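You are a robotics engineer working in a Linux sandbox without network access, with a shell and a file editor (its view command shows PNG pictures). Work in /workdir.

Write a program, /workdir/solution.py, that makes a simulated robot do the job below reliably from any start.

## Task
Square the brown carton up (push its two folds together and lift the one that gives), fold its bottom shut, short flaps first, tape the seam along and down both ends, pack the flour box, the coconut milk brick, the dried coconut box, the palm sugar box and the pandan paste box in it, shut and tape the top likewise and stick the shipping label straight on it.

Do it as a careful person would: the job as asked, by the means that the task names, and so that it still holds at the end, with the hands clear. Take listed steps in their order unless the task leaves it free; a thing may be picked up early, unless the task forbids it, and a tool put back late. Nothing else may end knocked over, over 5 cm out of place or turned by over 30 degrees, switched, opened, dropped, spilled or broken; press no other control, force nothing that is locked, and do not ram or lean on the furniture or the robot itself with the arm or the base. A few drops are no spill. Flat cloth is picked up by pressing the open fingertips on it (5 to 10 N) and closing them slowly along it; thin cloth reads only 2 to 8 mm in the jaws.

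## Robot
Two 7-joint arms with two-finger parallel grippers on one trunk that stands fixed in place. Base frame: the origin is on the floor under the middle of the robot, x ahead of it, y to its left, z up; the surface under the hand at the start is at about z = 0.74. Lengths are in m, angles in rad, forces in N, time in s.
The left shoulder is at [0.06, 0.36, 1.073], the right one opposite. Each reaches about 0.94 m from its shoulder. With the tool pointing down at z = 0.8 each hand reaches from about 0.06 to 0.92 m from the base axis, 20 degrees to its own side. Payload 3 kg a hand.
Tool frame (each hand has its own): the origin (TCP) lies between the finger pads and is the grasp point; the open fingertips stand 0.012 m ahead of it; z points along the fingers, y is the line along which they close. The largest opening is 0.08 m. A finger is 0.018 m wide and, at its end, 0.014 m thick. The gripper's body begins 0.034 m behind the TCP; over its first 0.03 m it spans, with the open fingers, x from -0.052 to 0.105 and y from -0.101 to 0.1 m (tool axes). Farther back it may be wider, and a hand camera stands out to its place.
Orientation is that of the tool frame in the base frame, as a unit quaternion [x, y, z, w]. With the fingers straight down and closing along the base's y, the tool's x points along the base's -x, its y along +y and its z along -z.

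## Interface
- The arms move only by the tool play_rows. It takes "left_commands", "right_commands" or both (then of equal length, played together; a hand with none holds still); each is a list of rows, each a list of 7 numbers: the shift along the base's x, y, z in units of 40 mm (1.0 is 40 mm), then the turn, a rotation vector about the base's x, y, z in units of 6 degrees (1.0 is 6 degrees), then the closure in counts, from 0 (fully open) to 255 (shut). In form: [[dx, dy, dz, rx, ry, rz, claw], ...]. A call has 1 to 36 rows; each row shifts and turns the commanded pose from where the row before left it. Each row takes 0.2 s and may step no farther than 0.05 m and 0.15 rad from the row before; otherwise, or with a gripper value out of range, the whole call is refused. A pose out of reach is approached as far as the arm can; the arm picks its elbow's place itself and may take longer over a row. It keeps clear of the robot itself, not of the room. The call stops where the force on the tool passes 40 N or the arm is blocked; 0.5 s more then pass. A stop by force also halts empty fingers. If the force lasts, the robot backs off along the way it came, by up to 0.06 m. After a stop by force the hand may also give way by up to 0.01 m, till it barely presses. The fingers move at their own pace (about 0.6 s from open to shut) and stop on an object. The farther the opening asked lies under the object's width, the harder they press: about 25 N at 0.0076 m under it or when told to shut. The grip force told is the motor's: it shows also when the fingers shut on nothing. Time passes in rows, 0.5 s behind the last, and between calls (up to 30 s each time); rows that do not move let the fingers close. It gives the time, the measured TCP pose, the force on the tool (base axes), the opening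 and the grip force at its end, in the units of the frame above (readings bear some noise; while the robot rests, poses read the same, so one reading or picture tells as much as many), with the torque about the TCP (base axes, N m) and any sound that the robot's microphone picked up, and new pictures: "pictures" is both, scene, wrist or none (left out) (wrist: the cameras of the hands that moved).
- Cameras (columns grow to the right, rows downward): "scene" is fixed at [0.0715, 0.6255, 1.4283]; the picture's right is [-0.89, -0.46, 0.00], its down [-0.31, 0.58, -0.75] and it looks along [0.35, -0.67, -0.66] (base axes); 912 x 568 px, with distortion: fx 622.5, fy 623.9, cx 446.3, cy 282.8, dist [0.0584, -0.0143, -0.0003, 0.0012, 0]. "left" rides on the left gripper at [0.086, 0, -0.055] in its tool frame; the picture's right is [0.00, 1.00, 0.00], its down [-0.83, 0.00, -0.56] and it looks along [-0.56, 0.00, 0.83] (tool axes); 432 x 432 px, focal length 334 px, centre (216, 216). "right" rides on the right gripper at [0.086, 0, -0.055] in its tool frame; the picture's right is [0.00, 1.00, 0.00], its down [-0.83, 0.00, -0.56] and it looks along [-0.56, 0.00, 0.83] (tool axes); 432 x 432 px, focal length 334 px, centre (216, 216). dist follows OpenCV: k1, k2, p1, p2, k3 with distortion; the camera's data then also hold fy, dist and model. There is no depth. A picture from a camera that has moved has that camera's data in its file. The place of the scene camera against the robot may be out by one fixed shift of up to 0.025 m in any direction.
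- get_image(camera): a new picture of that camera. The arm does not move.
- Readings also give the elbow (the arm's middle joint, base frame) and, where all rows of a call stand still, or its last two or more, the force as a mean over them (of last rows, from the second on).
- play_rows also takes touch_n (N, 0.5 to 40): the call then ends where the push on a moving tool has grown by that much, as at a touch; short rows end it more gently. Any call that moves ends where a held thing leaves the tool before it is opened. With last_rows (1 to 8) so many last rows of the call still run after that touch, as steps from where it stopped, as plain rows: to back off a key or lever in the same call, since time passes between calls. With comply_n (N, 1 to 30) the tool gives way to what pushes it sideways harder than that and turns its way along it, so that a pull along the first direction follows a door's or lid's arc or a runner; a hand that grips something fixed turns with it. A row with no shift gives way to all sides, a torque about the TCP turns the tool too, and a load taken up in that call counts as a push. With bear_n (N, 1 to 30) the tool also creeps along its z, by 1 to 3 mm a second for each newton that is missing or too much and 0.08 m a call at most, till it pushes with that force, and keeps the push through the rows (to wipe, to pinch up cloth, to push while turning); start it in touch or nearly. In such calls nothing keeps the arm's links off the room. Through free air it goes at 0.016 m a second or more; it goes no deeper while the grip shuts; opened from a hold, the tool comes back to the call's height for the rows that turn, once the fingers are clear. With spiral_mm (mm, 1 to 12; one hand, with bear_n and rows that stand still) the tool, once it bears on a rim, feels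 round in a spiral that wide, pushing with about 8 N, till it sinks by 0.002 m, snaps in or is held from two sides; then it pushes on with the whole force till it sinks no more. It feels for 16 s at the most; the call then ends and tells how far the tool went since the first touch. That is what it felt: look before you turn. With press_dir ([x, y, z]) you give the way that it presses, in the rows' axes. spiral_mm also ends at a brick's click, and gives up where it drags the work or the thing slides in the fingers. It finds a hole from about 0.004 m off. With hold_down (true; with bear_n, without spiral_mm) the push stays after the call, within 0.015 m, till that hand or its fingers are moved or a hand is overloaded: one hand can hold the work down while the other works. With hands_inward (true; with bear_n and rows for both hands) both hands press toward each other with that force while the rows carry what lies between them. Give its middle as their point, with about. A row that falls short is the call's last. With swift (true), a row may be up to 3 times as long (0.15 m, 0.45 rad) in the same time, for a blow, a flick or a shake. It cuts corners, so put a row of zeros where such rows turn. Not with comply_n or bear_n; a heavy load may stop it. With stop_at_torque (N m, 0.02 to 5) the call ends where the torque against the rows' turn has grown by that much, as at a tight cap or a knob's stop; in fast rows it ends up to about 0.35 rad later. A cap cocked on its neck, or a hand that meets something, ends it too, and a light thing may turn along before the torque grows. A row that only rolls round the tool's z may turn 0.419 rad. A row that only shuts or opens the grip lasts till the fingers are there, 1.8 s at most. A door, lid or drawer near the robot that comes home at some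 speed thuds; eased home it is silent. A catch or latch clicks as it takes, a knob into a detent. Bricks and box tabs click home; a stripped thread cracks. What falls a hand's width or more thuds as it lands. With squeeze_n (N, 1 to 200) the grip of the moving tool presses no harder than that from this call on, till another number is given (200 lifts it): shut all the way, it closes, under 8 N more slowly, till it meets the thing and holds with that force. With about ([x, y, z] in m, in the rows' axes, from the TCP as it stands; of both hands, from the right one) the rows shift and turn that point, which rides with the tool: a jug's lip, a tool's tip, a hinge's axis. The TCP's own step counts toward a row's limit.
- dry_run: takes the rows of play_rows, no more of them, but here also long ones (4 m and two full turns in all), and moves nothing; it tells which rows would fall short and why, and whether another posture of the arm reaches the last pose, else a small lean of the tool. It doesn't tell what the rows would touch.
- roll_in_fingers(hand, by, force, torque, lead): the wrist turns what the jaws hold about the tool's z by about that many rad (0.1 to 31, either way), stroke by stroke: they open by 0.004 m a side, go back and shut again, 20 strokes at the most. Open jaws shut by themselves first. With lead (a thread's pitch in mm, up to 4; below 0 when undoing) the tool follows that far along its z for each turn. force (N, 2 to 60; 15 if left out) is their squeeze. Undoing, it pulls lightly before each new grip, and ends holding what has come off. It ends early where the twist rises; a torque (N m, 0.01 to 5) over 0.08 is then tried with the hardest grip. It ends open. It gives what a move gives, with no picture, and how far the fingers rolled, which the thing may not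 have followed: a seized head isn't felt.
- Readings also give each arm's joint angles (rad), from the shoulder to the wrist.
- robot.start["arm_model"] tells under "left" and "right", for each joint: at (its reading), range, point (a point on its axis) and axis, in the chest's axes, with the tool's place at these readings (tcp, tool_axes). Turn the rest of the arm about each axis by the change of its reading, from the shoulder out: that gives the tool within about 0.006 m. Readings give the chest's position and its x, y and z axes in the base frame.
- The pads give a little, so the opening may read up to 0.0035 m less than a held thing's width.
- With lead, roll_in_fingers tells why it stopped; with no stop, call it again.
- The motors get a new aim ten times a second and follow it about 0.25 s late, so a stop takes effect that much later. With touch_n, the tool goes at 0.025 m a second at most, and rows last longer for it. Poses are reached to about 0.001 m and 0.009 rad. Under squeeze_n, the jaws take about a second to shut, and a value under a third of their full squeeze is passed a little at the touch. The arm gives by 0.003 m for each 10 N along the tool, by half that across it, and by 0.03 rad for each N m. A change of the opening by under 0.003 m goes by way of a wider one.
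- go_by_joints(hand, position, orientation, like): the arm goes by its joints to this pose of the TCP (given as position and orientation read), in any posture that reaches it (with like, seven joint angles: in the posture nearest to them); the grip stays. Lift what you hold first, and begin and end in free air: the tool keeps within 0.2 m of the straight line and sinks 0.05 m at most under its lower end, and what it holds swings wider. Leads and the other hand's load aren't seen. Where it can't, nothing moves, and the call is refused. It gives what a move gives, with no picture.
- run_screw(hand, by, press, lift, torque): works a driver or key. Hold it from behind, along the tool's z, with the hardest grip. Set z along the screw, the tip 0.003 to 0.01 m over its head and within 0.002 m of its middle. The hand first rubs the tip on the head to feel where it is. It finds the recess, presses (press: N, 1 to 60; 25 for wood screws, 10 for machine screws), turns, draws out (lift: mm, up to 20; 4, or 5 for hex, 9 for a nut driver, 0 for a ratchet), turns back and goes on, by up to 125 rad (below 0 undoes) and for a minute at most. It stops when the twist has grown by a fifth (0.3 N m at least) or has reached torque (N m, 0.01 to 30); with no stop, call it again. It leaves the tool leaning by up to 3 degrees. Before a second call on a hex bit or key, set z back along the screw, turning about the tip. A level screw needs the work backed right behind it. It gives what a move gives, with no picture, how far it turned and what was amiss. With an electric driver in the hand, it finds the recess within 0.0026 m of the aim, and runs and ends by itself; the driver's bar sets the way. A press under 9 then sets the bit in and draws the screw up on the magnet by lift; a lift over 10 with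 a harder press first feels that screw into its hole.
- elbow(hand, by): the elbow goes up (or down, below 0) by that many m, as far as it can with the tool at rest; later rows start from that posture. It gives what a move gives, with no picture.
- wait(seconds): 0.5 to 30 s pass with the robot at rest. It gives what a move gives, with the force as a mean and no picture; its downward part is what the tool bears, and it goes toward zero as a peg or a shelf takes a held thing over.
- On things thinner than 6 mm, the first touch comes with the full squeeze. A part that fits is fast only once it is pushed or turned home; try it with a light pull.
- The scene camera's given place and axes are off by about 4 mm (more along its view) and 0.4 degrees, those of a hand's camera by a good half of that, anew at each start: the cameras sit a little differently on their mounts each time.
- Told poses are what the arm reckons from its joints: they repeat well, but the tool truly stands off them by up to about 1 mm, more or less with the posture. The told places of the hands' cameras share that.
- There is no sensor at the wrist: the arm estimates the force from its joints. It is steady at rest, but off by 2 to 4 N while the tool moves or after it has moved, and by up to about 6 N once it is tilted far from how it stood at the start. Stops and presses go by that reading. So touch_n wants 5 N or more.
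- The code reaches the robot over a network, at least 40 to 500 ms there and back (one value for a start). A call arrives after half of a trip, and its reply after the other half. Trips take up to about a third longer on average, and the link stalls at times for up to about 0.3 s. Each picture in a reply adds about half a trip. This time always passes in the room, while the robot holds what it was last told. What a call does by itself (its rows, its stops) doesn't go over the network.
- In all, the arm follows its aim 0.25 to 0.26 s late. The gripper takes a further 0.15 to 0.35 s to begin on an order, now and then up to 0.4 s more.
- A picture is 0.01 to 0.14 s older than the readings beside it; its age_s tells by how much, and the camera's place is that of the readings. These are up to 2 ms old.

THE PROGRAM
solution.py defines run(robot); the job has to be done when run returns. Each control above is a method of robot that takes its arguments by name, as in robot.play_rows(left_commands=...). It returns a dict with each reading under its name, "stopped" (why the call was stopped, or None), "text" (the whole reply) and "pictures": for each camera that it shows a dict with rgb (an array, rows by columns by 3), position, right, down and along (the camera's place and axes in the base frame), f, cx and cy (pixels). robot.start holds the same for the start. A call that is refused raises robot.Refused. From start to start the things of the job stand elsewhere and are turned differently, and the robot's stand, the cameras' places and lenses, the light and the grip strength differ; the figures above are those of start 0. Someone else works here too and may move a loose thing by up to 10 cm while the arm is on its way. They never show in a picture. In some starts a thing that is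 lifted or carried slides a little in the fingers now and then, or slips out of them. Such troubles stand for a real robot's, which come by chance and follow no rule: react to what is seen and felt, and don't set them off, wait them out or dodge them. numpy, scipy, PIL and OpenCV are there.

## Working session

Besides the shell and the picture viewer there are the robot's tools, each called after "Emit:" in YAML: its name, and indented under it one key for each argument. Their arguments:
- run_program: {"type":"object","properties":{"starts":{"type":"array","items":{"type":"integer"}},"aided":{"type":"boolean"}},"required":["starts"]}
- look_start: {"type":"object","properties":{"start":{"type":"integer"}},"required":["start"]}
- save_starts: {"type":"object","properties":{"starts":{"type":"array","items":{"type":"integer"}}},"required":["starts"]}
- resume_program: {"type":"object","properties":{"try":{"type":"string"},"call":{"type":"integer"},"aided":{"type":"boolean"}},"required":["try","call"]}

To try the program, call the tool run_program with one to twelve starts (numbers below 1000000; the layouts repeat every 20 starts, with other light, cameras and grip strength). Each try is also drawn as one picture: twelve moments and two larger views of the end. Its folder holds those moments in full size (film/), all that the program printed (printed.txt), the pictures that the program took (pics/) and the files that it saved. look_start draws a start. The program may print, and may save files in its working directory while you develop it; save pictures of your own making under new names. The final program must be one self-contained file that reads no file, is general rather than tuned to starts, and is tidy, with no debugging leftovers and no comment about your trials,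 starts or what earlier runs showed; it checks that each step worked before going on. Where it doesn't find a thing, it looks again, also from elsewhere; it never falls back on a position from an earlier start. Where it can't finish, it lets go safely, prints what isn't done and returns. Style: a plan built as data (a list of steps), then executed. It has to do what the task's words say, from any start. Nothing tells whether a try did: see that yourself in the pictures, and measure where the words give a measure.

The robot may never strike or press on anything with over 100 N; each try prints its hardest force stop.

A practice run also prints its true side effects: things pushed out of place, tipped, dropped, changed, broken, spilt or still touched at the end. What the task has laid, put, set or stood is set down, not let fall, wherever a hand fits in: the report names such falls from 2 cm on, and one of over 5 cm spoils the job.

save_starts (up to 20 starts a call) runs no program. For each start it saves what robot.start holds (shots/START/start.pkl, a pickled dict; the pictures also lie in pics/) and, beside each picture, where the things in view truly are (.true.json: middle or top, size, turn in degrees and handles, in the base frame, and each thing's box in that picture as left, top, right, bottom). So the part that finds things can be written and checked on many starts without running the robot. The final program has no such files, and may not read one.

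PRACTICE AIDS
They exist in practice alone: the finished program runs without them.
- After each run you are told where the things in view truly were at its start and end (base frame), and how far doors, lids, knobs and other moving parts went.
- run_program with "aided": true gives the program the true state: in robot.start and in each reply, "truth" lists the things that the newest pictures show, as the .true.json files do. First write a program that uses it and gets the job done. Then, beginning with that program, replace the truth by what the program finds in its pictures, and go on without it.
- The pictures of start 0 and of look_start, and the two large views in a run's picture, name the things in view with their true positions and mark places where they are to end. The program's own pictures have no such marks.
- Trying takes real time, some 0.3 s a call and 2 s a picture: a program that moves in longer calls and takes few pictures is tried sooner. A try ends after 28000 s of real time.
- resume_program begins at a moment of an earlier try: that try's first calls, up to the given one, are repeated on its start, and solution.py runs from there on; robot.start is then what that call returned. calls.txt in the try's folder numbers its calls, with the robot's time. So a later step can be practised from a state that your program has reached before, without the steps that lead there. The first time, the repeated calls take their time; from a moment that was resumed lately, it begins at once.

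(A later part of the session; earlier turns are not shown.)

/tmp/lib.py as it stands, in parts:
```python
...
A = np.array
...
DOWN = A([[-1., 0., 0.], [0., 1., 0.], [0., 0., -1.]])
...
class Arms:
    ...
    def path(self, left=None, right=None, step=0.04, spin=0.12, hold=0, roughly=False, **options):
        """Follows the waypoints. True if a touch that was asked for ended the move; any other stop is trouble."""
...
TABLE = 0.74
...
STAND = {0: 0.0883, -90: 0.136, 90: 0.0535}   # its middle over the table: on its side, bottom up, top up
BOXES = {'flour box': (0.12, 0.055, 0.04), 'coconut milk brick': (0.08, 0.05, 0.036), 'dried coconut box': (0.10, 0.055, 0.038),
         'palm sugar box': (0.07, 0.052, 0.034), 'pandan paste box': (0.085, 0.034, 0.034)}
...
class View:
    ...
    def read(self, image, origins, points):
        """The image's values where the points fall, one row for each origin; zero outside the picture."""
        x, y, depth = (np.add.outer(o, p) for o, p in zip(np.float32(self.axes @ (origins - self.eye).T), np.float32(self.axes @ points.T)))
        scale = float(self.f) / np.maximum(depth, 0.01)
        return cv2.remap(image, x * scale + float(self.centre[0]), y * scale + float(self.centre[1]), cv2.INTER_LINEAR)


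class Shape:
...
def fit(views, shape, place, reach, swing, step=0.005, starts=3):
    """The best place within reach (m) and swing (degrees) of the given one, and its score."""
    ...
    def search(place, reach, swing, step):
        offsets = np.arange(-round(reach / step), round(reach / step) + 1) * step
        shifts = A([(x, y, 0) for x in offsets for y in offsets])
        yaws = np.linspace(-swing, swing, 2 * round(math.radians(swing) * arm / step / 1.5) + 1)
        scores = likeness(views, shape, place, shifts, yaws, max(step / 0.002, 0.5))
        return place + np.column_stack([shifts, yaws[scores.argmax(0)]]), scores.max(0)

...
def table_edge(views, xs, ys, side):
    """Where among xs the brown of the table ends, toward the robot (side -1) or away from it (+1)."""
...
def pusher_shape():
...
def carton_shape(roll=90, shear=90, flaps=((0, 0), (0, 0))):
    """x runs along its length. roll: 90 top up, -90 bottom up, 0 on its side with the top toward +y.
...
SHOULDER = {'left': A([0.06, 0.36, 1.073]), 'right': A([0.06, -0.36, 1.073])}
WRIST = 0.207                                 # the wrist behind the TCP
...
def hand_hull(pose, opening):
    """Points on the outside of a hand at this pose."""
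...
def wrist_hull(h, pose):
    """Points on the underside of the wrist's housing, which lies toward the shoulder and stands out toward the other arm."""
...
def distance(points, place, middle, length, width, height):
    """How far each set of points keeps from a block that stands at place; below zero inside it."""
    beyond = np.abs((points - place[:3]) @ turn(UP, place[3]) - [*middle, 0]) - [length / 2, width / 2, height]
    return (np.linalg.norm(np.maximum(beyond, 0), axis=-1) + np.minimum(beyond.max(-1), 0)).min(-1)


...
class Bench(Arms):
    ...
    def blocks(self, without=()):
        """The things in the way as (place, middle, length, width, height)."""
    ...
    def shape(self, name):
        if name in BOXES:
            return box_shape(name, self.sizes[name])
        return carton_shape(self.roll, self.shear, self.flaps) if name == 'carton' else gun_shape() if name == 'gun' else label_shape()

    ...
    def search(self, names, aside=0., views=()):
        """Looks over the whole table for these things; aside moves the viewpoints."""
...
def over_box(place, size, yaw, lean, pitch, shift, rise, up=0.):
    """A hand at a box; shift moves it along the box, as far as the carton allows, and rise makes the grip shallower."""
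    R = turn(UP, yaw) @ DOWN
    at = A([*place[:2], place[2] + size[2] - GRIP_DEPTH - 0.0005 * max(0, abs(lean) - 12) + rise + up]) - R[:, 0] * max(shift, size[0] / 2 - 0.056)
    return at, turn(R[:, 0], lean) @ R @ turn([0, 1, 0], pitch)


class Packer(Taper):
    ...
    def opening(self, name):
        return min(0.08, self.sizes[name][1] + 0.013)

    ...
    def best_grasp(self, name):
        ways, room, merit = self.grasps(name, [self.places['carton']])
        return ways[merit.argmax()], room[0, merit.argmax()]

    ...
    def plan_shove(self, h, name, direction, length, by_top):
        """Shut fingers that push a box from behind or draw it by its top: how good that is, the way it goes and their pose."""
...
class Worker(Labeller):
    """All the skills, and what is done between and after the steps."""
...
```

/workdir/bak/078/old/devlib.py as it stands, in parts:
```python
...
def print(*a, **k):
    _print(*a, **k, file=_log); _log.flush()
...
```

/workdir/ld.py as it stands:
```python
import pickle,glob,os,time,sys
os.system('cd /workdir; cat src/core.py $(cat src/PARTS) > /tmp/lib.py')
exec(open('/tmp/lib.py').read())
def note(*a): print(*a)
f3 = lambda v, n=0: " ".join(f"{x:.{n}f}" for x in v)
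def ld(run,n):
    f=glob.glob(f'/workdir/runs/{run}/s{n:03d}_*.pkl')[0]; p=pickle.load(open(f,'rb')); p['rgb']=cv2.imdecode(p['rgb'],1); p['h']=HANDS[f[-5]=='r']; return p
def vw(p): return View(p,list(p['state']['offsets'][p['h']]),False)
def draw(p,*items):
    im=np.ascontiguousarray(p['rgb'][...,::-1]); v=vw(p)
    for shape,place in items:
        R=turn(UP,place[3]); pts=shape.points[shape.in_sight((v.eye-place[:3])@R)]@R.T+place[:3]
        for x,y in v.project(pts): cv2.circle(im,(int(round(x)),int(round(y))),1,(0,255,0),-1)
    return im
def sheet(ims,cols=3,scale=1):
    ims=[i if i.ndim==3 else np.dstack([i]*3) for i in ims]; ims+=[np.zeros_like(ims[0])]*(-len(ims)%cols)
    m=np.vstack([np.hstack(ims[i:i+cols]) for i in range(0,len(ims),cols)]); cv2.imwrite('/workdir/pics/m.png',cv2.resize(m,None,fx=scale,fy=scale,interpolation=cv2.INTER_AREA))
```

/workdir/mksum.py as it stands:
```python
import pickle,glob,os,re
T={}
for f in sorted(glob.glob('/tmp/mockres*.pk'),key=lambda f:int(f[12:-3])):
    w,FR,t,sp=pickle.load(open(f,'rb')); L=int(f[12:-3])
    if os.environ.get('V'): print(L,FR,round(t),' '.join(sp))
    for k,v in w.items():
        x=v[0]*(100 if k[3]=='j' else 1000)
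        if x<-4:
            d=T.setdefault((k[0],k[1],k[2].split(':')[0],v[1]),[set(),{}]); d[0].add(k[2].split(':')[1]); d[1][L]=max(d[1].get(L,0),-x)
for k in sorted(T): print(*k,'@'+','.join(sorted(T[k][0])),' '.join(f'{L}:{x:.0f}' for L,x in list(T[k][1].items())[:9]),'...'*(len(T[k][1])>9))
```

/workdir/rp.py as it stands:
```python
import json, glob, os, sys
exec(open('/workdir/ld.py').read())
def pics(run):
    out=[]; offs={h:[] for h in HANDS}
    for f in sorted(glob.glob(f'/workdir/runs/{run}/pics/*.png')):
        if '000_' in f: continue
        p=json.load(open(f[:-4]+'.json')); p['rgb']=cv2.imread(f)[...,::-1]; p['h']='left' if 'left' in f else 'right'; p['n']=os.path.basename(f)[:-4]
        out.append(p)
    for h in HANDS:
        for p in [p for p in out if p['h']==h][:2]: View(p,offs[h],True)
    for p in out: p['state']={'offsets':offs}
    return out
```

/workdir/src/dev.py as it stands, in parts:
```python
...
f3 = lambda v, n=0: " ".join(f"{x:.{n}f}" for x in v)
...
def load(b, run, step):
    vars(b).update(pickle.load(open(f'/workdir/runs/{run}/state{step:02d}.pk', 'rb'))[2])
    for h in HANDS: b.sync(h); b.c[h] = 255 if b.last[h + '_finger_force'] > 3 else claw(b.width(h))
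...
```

```bash
cd /workdir && python3 mksum.py 2>/dev/null | cut -c1-900 | grep "^8\|^16\| 8 \|^ 8" | head; python3 - <<'EOF'
import re
L=[l.split() for l in open('/workdir/runs/078_start108/calls.txt')]
o=''; t0=0
for n,t,_,c,*r in L:
    if int(n)>=190: o+=f"{n}:{c[0] if c!='get_image' else 'I'}{float(t)-t0:.1f} "
    t0=float(t)
print(o)
EOF
python3 - <<'EOF'
import json,glob,os
for f in sorted(glob.glob('/workdir/runs/078_start108/pics/*.json'))[30:]:
    p=json.load(open(f)); print(os.path.basename(f)[:5],[round(x*1000) for x in p['position']],end='; ')
EOF
```

```text
8 l move_cart j5 @1013 0:7 
16 l reach_in j7 @1507 19:64 
16 l take_box j7 @1464 19:30 
190:p2.6 191:p1.9 192:p3.1 193:p3.0 194:I0.3 195:I0.5 196:p6.5 197:p3.7 198:I0.2 199:p7.3 200:e1.3 201:p1.2 202:p1.4 203:p2.1 204:p2.4 205:p1.0 206:p1.1 207:p5.4 208:g5.9 209:p1.9 210:g1.3 211:p4.6 212:I0.4 213:I0.5 214:p5.0 215:p3.7 216:I0.3 217:p3.2 218:I0.3 219:p2.2 220:I0.3 221:p2.9 222:e1.1 223:p1.2 224:p1.5 225:p1.2 226:p2.4 227:p1.1 228:p1.0 229:p4.1 230:g1.0 231:p1.9 232:g1.0 233:p4.7 234:I0.4 235:I0.4 236:p5.2 237:p3.1 238:I0.3 239:p2.3 240:I0.3 241:p2.8 242:e1.2 243:p1.2 244:p1.8 245:p1.5 246:p2.4 247:p1.1 248:p1.0 249:p4.0 250:g1.1 251:p1.8 252:g1.1 253:p4.6 254:I0.4 255:I0.4 256:p5.1 257:p3.0 258:I0.4 259:p2.2 260:I0.3 261:p2.9 262:e1.1 263:p1.3 264:p2.0 265:p2.2 266:p2.8 267:p5.5 268:e1.1 269:p7.4 270:p1.1 271:p1.9 272:p1.8 273:p1.6 274:p1.4 275:p1.4 276:p5.4 277:p2.6 278:p4.7 279:p3.4 280:p3.7 281:p3.3 282:I0.3 283:p4.5 284:I0.3 285:p2.4 286:e1.7 287:p1.9 288:p2.3 289:p3.7 290:p2.8 291:p5.7 292:e1.1 293:p7.5 294:p1.0 295:p2.0 296:p2.1 297:p1.2 298:p1.4 299:p1.5 300:p5.2 301:p2.5 302:p4.0 303:p3.2 304:p3.5 305:p3.2 306:I0.3 307:p5.3 308:I0.3 309:I0.5 310:p6.1 311:p4.0 312:I0.4 313:p10.7 314:p1.0 315:p1.0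 316:p1.0 317:p1.5 318:p1.0 319:p1.8 320:g1.1 321:p4.9 322:g1.6 323:p4.6 324:I0.3 325:I0.5 326:p5.2 327:p4.0 328:I0.3 329:p5.3 330:I0.3 331:I0.5 332:p6.1 333:p4.1 334:I0.3 335:p10.6 336:e1.2 337:p1.7 338:p1.2 339:p1.1 340:p1.0 341:p1.1 342:p2.3 343:p2.1 344:p1.8 345:g1.1 346:p4.9 347:g1.3 348:p4.7 349:I0.3 350:I0.5 351:p5.2 352:p4.0 353:I0.3 354:p5.3 355:I0.4 356:I0.5 357:d1.7 358:p4.2 359:p3.0 360:p2.4 361:p2.6 362:p1.5 363:p5.3 364:p2.6 365:p1.8 366:p3.4 367:p3.1 368:I0.3 369:I0.5 370:p5.1 371:p4.0 372:I0.3 373:p11.1 374:p1.2 375:e1.2 376:p1.6 377:p1.2 378:p1.3 379:p1.0 380:p1.0 381:p1.4 382:p2.1 383:p1.8 384:g1.4 385:p5.0 386:g1.4 387:p4.7 388:I0.3 389:I0.5 390:p5.1 391:p4.1 392:I0.3 393:p2.3 394:I0.3 395:p10.7 396:e1.2 397:p1.6 398:p1.2 399:p1.0 400:p1.1 401:p1.0 402:p1.4 403:p2.0 404:p1.9 405:g1.1 406:p4.9 407:g1.5 408:p4.6 409:I0.3 410:I0.5 411:p5.1 412:p4.1 413:I0.3 414:p2.3 415:I0.3 416:p11.0 417:e1.3 418:p1.6 419:p1.3 420:p1.0 421:p1.0 422:p1.1 423:p1.4 424:p2.0 425:p1.8 426:g1.1 427:p4.9 428:g1.4 429:p1.8 
207_r [517, -351, 1194]; 218_l [514, 51, 1194]; 219_r [518, -391, 1194]; 230_l [513, 121, 1193]; 231_r [518, -321, 1193]; 235_l [531, 254, 964]; 250_l [515, 120, 1195]; 251_r [518, -322, 1194]; 254_l [533, 256, 965]; 256_l [495, 197, 1010]; 258_l [495, 195, 1010]; 273_l [514, 120, 1195]; 274_r [518, -321, 1195]; 277_l [494, 194, 1010]; 279_l [494, 194, 1011]; 294_l [513, 123, 1195]; 295_r [521, -319, 1195]; 298_l [494, 196, 1010]; 300_l [494, 196, 1010]; 323_l [466, -100, 1173]; 326_l [369, 191, 964]; 349_l [465, -100, 1173]; 351_l [514, 120, 1195]; 352_r [519, -321, 1195]; 355_r [736, -154, 965]; 368_l [516, 123, 1196]; 369_r [518, -319, 1195]; 372_r [736, -155, 965]; 374_l [516, 123, 1195]; 375_r [518, -320, 1195]; 378_r [736, -155, 964]; 394_l [516, 122, 1196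]; 395_r [517, -318, 1195]; 398_r [735, -154, 964]; 400_l [516, 123, 1196]; 401_r [517, -317, 1195]; 414_l [515, 21, 1195]; 415_r [516, -420, 1195]; 418_r [736, -154, 964]; 435_l [518, 19, 1195]; 436_r [515, -422, 1195]; 439_r [736, -154, 965]; 441_r [735, -154, 965]; 457_l [517, 18, 1196]; 458_r [515, -422, 1195]; 461_r [735, -154, 964]; 463_r [735, -154, 965]; 
```

```bash
cd /workdir && python3 - <<'EOF'
import glob,re,collections
S=collections.defaultdict(list)
for f in glob.glob('/workdir/runs/077_start*/log.txt'):
    st=0
    for l in open(f):
        m=re.match(r'(\d+) ',l)
        if m: st=int(m[1])
        m=re.match(r'   carton ([\d.-]+) @',l)
        if m: S[st].append(float(m[1]))
for k in sorted(S): print(k,len(S[k]),min(S[k]),sorted(S[k])[len(S[k])//2],max(S[k]),end=' | ')
EOF
echo; grep -h -B6 -A3 "TROUBLE.*in the way" runs/07[4-7]*/log.txt | cut -c1-200 | head -60
```

```text
0 12 0.31 0.46 0.54 | 1 24 0.31 0.47 0.6 | 2 12 0.29 0.38 0.43 | 3 12 0.27 0.35 0.41 | 4 24 0.24 0.31 0.46 | 5 13 0.2 0.26 0.36 | 7 25 0.29 0.38 0.47 | 8 6 0.38 0.42 0.44 | 9 12 0.38 0.41 0.51 | 10 12 0.31 0.37 0.49 | 11 22 0.21 0.26 0.38 | 12 2 0.23 0.36 0.36 | 13 2 0.22 0.25 0.25 | 14 7 0.23 0.26 0.34 | 15 16 0.22 0.29 0.34 | 16 5 0.19 0.25 0.31 | 17 12 0.21 0.26 0.31 | 18 23 0.21 0.29 0.41 | 19 12 0.28 0.34 0.39 | 21 26 0.27 0.47 0.57 | 22 18 0.38 0.44 0.56 | 
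   carton 0.38 @ 480 -102 -91 err 0.4 0.2 0.2 z 52 up 1.00 res 1 rW=90 (s28)
   spot 479 -100 room 16
12 pack the flour box #178 t=533 real=512
   flour box 1.09 @ 529 266 -66 err -0.5 -1.3 -0.8 z 20 (s29)
   variant left 114 6 8 [0, 0] 13
STOPPED stopped in row 3 (left hand): the force on the tool changed by as much as was asked; the commanded pose now lies on the row's line, as far along as the tool got
TROUBLE ['pack:1610', 'take_box:1468', 'close_on:1389', 'require:30'] something is in the way of the flour box
  [trouble] #185 |L 530 268 797 F 0 -1 1 w68 |R 418 -421 1078 F -1 0 2 w80
   carton 0.36 @ 480 -102 -91 err 0.0 0.2 -0.0 z 52 up 1.00 res 1 rW=90 (s31)
   flour box 1.02 @ 508 216 -65 err -1.3 -0.7 -0.0 z 20 (s32)
```

```bash
cd /workdir && cat >> rp.py <<'EOF'
def survey(run):
    P=pics(run); V=[vw(p) for p in P[:4]]
    b=Worker.__new__(Worker); b.sizes=dict(BOXES); b.packed={}; b.roll=0; b.flaps=[[0,0],[0,0]]; b.shear=2; b.places={}; b.troubled=False; b.held=None
    b.places['carton'],s=fit(V[:2],b.shape('carton'),[0.48,-0.03,TABLE,-90],0.17,30,0.008); x,y=b.places['carton'][:2]
    b.front=table_edge(V[:1],(x-0.26,x-0.08),(y+0.16,0.45),-1); b.back=table_edge(V[1:2],(b.front+0.39,b.front+0.47),(-0.22,-0.02),1)
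    b.places['pusher']=fit(V[:1],pusher_shape(),[x,y+0.4,TABLE,-90],0.2,20,0.007)[0]
    for name in [*BOXES,'gun','label']:
        b.places[name]=max((fit([v],b.shape(name),[b.front+0.23,v.eye[1],TABLE,0],0.26,90 if name in BOXES else 70,0.009) for v in V),key=lambda f:f[1])[0]
    b.shear=90; b.roll=90; b.flaps=[[90,90],[0,0]]
    return b,{p['n'][:3]:p for p in P}
def refit(b,name,*ps,reach=0.12):
    pl,s=fit([vw(p) for p in ps],b.shape(name),b.places[name],reach,90 if name in BOXES else 10,0.006); b.places[name]=pl; print('  ',ps[0]['n'],name,f3(pl[:2]*1000),round(pl[3]),round(s,2))
def tell(b,name):
    way,room=b.best_grasp(name); pose=over_box(b.places[name],b.sizes[name],*way[1:])
    H=np.vstack([hand_hull(pose,b.opening(name)),wrist_hull(way[0],pose)]); o=''
    for bl in b.blocks([name]):
        d=distance(H[:,None],*bl)
        if d.min()<.02: o+=f" [{f3(bl[0][:2]*1000)}: {d.min()*1000:.0f} at {f3((H[d.argmin()]-pose[0])@pose[1]*1000)}]"
    print('   way',way[0],f3(way[1:4]),way[4:],'room',round(room*1000),'reach',round(np.linalg.norm(pose[0]-pose[1][:,2]*WRIST-SHOULDER[way[0]]),3),o)
EOF
python3 - <<'EOF'
exec(open('/workdir/rp.py').read())
b,P=survey('078_start108'); print(b.front,b.back)
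b.places['carton']=A([.515,-.1,TABLE,-90])
for c,f in ((('230','231'),'235'),(('250','251'),'258'),(('273','274'),'279'),(('294','295'),'300')):
    refit(b,'carton',P[c[0]],P[c[1]],reach=.02); refit(b,'flour box',P[f]); tell(b,'flour box')
b.packed={'flour box':(0,0,0),'coconut milk brick':(0,0,0)}
N='dried coconut box'
for c,f in ((('351','352'),'355'),(('435','436'),'441')):
    refit(b,'carton',P[c[0]],P[c[1]]); refit(b,N,P[f]); tell(b,N)
    h=b.best_grasp(N)[0][0]
    shoves = [*itertools.product(range(0, 360, 90), (0.025, 0.05, 0.08), [False]), *itertools.product(range(0, 360, 45), (0.025, 0.05), [True])]
    for r,d,pose,top in sorted((b.plan_shove(h,N,*s) for s in shoves),key=lambda p:-p[0])[:4]:
        print('     shove',round(r*1000,1),f3(d[:2]*1000),top,pose and (f3(pose[0]*1000),f3(Rot.from_matrix(pose[1] @ DOWN.T).as_euler('ZYX', True)),round(np.linalg.norm(pose[0]-pose[1][:,2]*WRIST-SHOULDER[h]),3)))
sheet([np.ascontiguousarray(P[k]['rgb'][...,::-1]) for k in ('235','258','279','300','355','441')])
EOF
```

```text
0.4004 0.8364
   230_left carton 516 -101 -90 0.24
   235_left flour box 577 159 -65 1.01
   way left 115 12 8 (0, 0) room 17 reach 0.51  [703 191: 17 at -20 -102 -37] [516 -101: 20 at 95 100 -165]
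   250_left carton 516 -101 -90 0.24
   258_left flour box 550 105 -58 1.03
   way left -58 12 1 (0, 0) room 13 reach 0.589  [703 191: 15 at -20 102 -37] [703 191: 13 at -20 102 -37] [516 -101: 13 at -20 -102 -37]
   273_left carton 516 -101 -90 0.24
   279_left flour box 550 105 -58 1.04
   way left -58 12 1 (0, 0) room 13 reach 0.589  [703 191: 15 at -20 102 -37] [703 191: 13 at -20 102 -37] [516 -101: 13 at -20 -102 -37]
   294_left carton 516 -101 -89 0.24
   300_left flour box 550 105 -58 1.04
   way left -58 12 1 (0, 0) room 13 reach 0.589  [703 191: 15 at -20 102 -37] [703 191: 13 at -20 102 -37] [516 -101: 13 at -20 -102 -37]
   351_left carton 517 -98 -90 0.28
   355_right dried coconut box 772 -55 -92 1.13
   way right -92 0 14 (0, 0) room -2 reach 0.76  [517 -98: -2 at 25 -174 -155]
     shove 8.4 -25 1 False ('814 -57 775', '-2 0 0', np.float64(0.818))
     shove 5.0 -50 2 True ('786 -58 792', '-2 0 10', np.float64(0.776))
     shove 4.4 -25 1 True ('786 -56 790', '-2 0 0', np.float64(0.791))
     shove 2.0 -18 -17 True ('783 -45 790', '-2 0 0', np.float64(0.792))
   435_left carton 516 -203 -90 0.27
   441_right dried coconut box 772 -55 -92 1.13
   way right 88 6 1 (0, 0) room 2 reach 0.762  [516 -203: 2 at 41 161 -177]
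     shove 9.6 -50 2 False ('814 -57 775', '-2 0 0', np.float64(0.818))
     shove 8.7 -25 1 False ('814 -57 775', '-2 0 0', np.float64(0.818))
     shove 8.6 -80 3 False ('814 -57 775', '-2 0 0', np.float64(0.818))
     shove 8.4 2 50 False ('771 -127 775', '-2 12 0', np.float64(0.795))
```

View /workdir/pics/m.png

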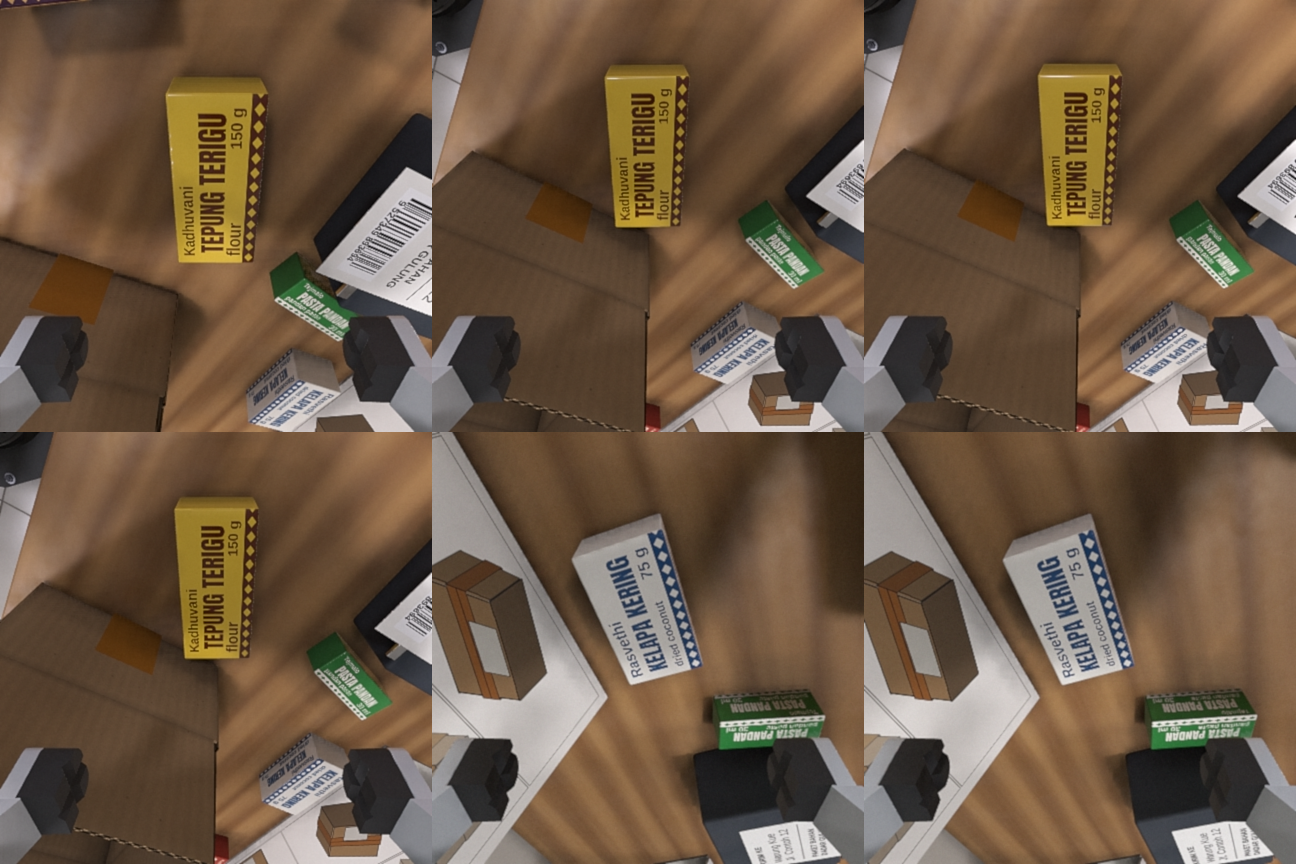

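```bash
cd /workdir && cat > cl <<'EOF'
#!/usr/bin/env python3
import sys
L=[l.split() for l in open(f'/workdir/runs/{sys.argv[1]}/calls.txt')]
o=''; t0=0
for n,t,_,c,*r in L:
    if int(sys.argv[2])<=int(n)<=int(sys.argv[3]): o+=f"{n}:{c[0] if c!='get_image' else 'I'}{float(t)-t0:.1f}"+(f"@{float(t):.0f} " if int(n)%10==0 else ' ')
    t0=float(t)
print(o)
EOF
chmod +x cl; ./cl 078_start108 30 75; ./cl 078_start115 8 36; ls runs/078_start108/film runs/078_start115/film | tr '\n' ' '
python3 - <<'EOF'
exec(open('/workdir/rp.py').read())
b,P=survey('078_start108'); K=list(P); print(K[:20])
b.roll=-90; b.flaps=[[0,0],[0,0]]; b.places['carton']=A([.525,-.15,TABLE,-90])
for i in (10,12): refit(b,'carton',P[K[i]],P[K[i+1]]); print(P[K[i]]['position'])
ims=[np.ascontiguousarray(P[k]['rgb'][...,::-1]) for k in K[10:14]]
b,P=survey('078_start115'); K=list(P); print(K[:12],{k[:6]:f3(v[:2]*1000) for k,v in b.places.items()})
ims+=[np.ascontiguousarray(P[k]['rgb'][...,::-1]) for k in (K[4],K[6])]
sheet(ims)
EOF
```

```text
30:p4.5@130 31:p1.2 32:p3.9 33:I0.3 34:p5.0 35:I0.3 36:I0.5 37:d0.9 38:p3.6 39:p2.3 40:p1.6@149 41:p1.7 42:p1.8 43:p4.9 44:p2.6 45:p1.8 46:p5.0 47:p2.7 48:I0.3 49:I0.6 50:p3.7@174 51:p3.8 52:p1.5 53:p1.4 54:p1.1 55:p1.6 56:p1.0 57:p5.7 58:g2.4 59:p5.6 60:g1.5@200 61:p4.6 62:I0.3 63:I0.5 64:p3.8 65:p3.8 66:p2.0 67:w15.9 68:p2.6 69:p1.5 70:p3.8@239 71:I0.4 72:I0.5 73:p4.3 74:p1.8 75:p2.4 
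8:I0.3 9:I0.3 10:p2.5@22 11:p4.3 12:p2.5 13:p1.4 14:p1.5 15:p2.4 16:p1.5 17:p4.2 18:p1.1 19:p3.0 20:p1.3@45 21:p1.0 22:p4.7 23:g1.6 24:p4.7 25:g1.2 26:p3.7 27:I0.2 28:p5.3 29:I0.2 30:I0.4@68 31:p2.5 32:p4.4 33:p2.3 34:p1.4 35:p1.5 36:p2.4 
runs/078_start108/film: 00_0s.png 01_33s.png 02_89s.png 03_145s.png 04_190s.png 05_257s.png 06_380s.png 07_479s.png 08_595s.png 09_734s.png 10_1021s.png 11_1183s.png  runs/078_start115/film: 00_0s.png 01_45s.png 02_80s.png 03_171s.png 04_251s.png 05_368s.png 06_462s.png 07_640s.png 08_876s.png 09_1082s.png 10_1266s.png 11_1428s.png ['002', '003', '006', '007', '010', '011', '030', '046', '048', '049', '064', '065', '081', '082', '091', '092', '107', '108', '123', '124']
   064_left carton 537 -150 -96 0.21
[0.5241, 0.0732, 1.1945]
   081_left carton 524 -134 -91 0.16
[0.5329, 0.0753, 1.1952]
['002', '003', '006', '007', '010', '011', '035', '039', '040', '058', '073', '075'] {'carton': '420 1', 'pusher': '502 429', 'flour ': '408 196', 'coconu': '398 324', 'dried ': '609 92', 'palm s': '672 -137', 'pandan': '597 254', 'gun': '397 -413', 'label': '687 225'}
```

View /workdir/pics/m.png

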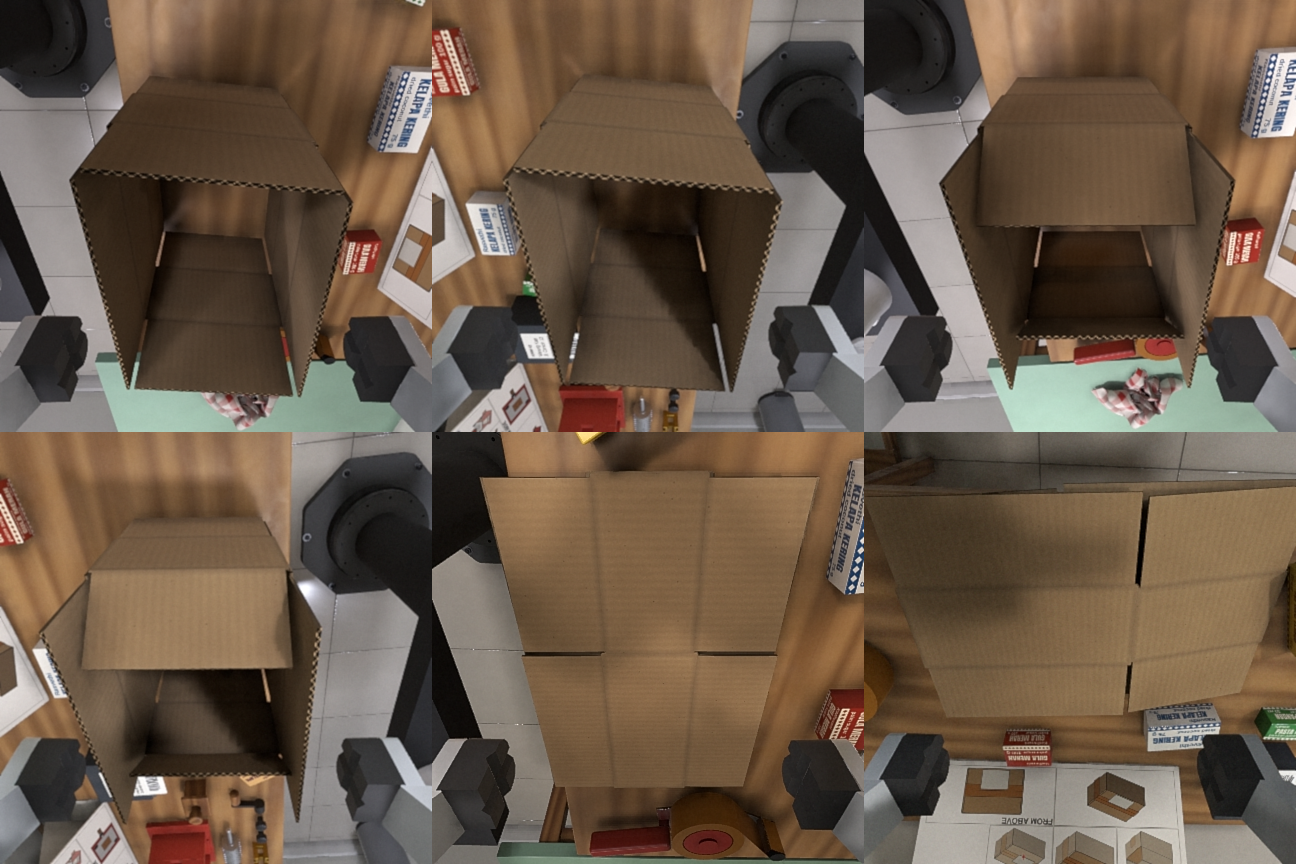

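```bash
cd /workdir && python3 - <<'EOF'
import glob,re,collections
for f in sorted(glob.glob('/workdir/runs/07[5-7]_start*/log.txt')):
    st=0; last={}; o=''
    for l in open(f):
        m=re.match(r'(\d+) ',l)
        if m: st=int(m[1])
        m=re.match(r'   (flour box|coconut m|dried coc|palm suga|pandan pa|gun|label) ([\d.-]+) @ (\S+) (\S+) (\S+) .*?(z \d+)?',l)
        if m:
            p=(float(m[3]),float(m[4])); z=re.search(r' z (\d+)',l); 
            if m[1] in last and float(m[2])>0.85 and (m[1] in ('gun','label') or z and int(z[1])<=20):
                d=((p[0]-last[m[1]][0])**2+(p[1]-last[m[1]][1])**2)**.5
                if d>15: o+=f' [{m[1][:6]} st{last[m[1]][2]}->{st} {d:.0f}]'
            last[m[1]]=(*p,st)
        if 'shove ' in l or 'left the tool' in l and 'STOP' in l and st>10: o+=' S' if 'shove' in l else ' slip'
    print(f[14:25],o)
EOF
python3 - <<'EOF'
exec(open('/workdir/rp.py').read())
b,P=survey('078_start116'); b.roll=0; e=A([.44,-.12,TABLE,-90])
for l,r in (('195','196'),('198','199'),('201','202'),('215','216')):
    V=[vw(P[l]),vw(P[r])]
    for a in ((0.02,6,0.004),(0.11,25,0.008)):
        pl,s=fit(V,b.shape('carton'),e,*a); print(l,f3(pl[:2]*1000),round(pl[3]),round(s,2),end=' | ')
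    for t in (-10,10):
        STAND[t]=STAND[0]+0.009; pl,s=fit(V,carton_shape(t,90,b.flaps),e,0.03,6,0.004); print(t,f3(pl[:2]*1000),round(pl[3]),round(s,2),end=' | ')
    print()
EOF
```

```text
075_start1/  [gun st0->0 16]
075_start11  [flour  st0->0 16]
075_start15 
075_start19 
075_start3/ 
076_start3/ 
077_start11  S [dried  st14->14 79] slip slip
077_start12  [flour  st12->12 54] slip [pandan st16->16 173]
077_start17 
077_start24  [flour  st12->12 15]
077_start40 
077_start41  [gun st7->21 18]
077_start42  S
077_start43  S [coconu st13->13 24]
077_start45  S [palm s st15->15 49] [pandan st0->16 18]
077_start49  S [palm s st15->15 50]
077_start53  slip [palm s st15->15 110]
077_start59  slip [palm s st15->15 21] S [palm s st15->15 49]
195 454 -120 -91 0.16 | 195 377 -235 -90 0.19 | -10 416 -123 -89 0.15 | 10 442 -118 -90 0.37 | 
198 428 -112 -90 0.17 | 198 428 -117 -90 0.18 | -10 432 -126 -90 0.07 | 10 441 -119 -89 0.29 | 
201 458 -112 -84 0.05 | 201 374 -188 -89 0.09 | -10 433 -147 -89 0.05 | 10 445 -119 -89 0.16 | 
215 420 -121 -93 0.08 | 215 376 -225 -90 0.11 | -10 432 -156 -89 0.08 | 10 439 -116 -88 0.23 | 
```

```bash
cd /workdir && python3 - <<'EOF'
exec(open('/workdir/rp.py').read())
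b,P=survey('078_start107'); K=list(P); print([(P[k]['n'][:5],f3(A(P[k]['position'])*1000)) for k in K[-24:]])
ims=[np.ascontiguousarray(P[k]['rgb'][...,::-1]) for k in K[-16:-12]+K[-8:-6]]; print(K[-16:-12]+K[-8:-6])
sheet(ims)
EOF
```

```text
[('474_l', '482 121 1196'), ('475_r', '480 -321 1194'), ('484_l', '482 120 1195'), ('485_r', '480 -323 1194'), ('497_l', '483 120 1195'), ('498_r', '479 -321 1194'), ('515_l', '335 45 1196'), ('516_r', '625 -287 1194'), ('518_r', '379 -518 975'), ('526_l', '373 1 1104'), ('575_l', '336 44 1147'), ('576_r', '626 -288 1149'), ('588_l', '337 44 1148'), ('589_r', '627 -290 1147'), ('591_r', '386 -518 974'), ('599_l', '373 1 1103'), ('645_l', '336 43 1148'), ('646_r', '629 -289 1146'), ('650_l', '337 42 1148'), ('651_r', '628 -291 1147'), ('654_l', '493 294 985'), ('660_l', '417 225 974'), ('681_l', '336 40 1149'), ('682_r', '630 -291 1147')]
['518', '526', '575', '576', '645', '646']
```

View /workdir/pics/m.png

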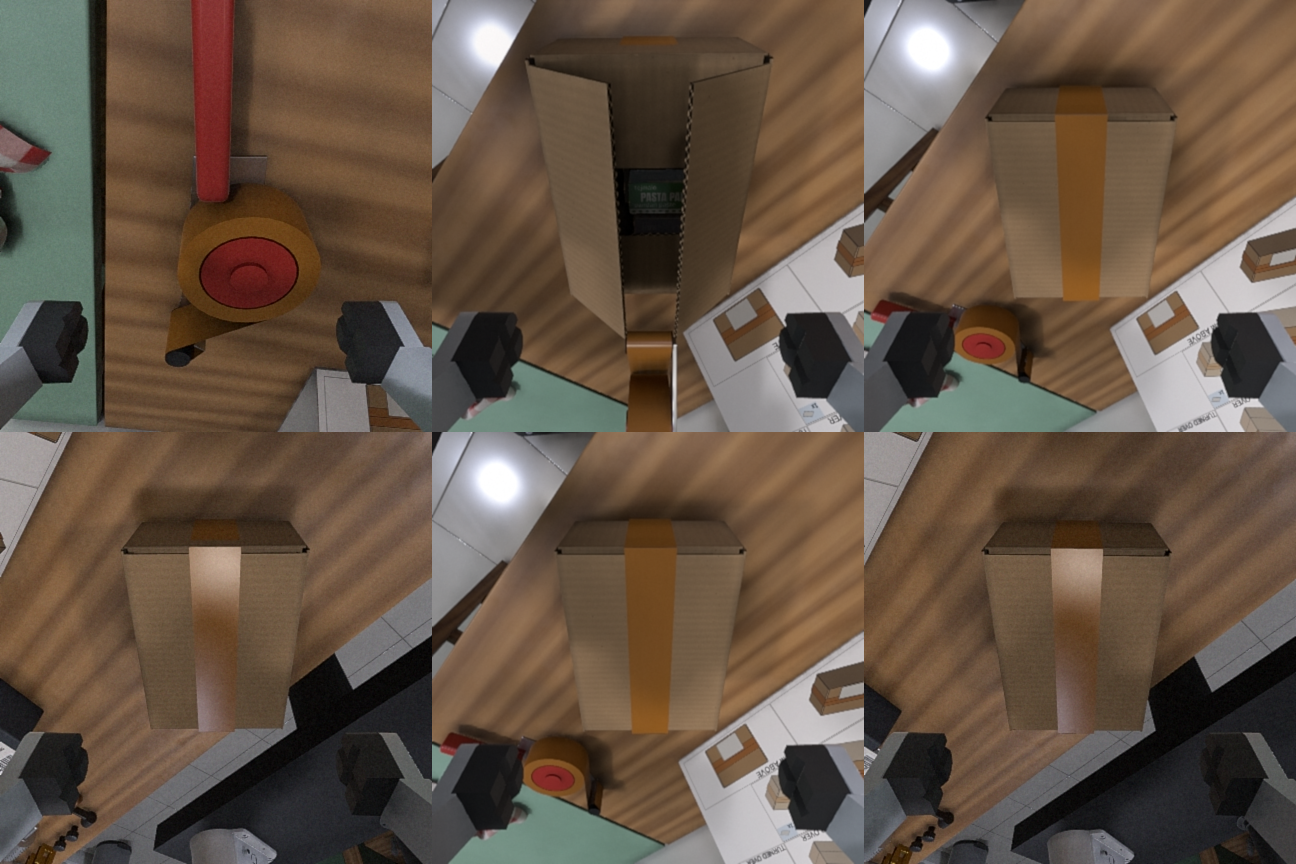

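```bash
cd /workdir && cat > ends.py <<'EOF'
"""python3 ends.py RUN: the end walls and the top in the last two pictures of each try"""
import sys,glob,cv2,numpy as np
rows=[]
runs=sorted(glob.glob(f'/workdir/runs/{sys.argv[1]}_start*'))
cells=[]
for r in runs:
    fs=sorted(glob.glob(r+'/pics/*.png'))[-2:]
    if len(sys.argv)>2 and r.endswith('107'): fs=[r+'/pics/575_left.png',r+'/pics/576_right.png']
    ims=[cv2.imread(f) for f in fs]
    g=lambda im:np.clip(im*(110/np.median(im[130:280,150:280].mean(2))),0,255).astype(np.uint8)
    top=cv2.resize(g(ims[0])[70:310,105:325],(220,240))
    e=np.vstack([cv2.resize(g(im)[80:128,176:256],(200,120),interpolation=cv2.INTER_CUBIC) for im in ims])
    c=np.hstack([top,e]); cv2.putText(c,r.split('start')[1],(2,16),0,.6,(255,255,255),2); cells.append(c)
cells+=[np.zeros_like(cells[0])]*(-len(cells)%3)
cv2.imwrite('/workdir/pics/m.png',np.vstack([np.hstack(cells[i:i+3]) for i in range(0,len(cells),3)]))
EOF
python3 ends.py 078 x
```

```text
(no output)
```

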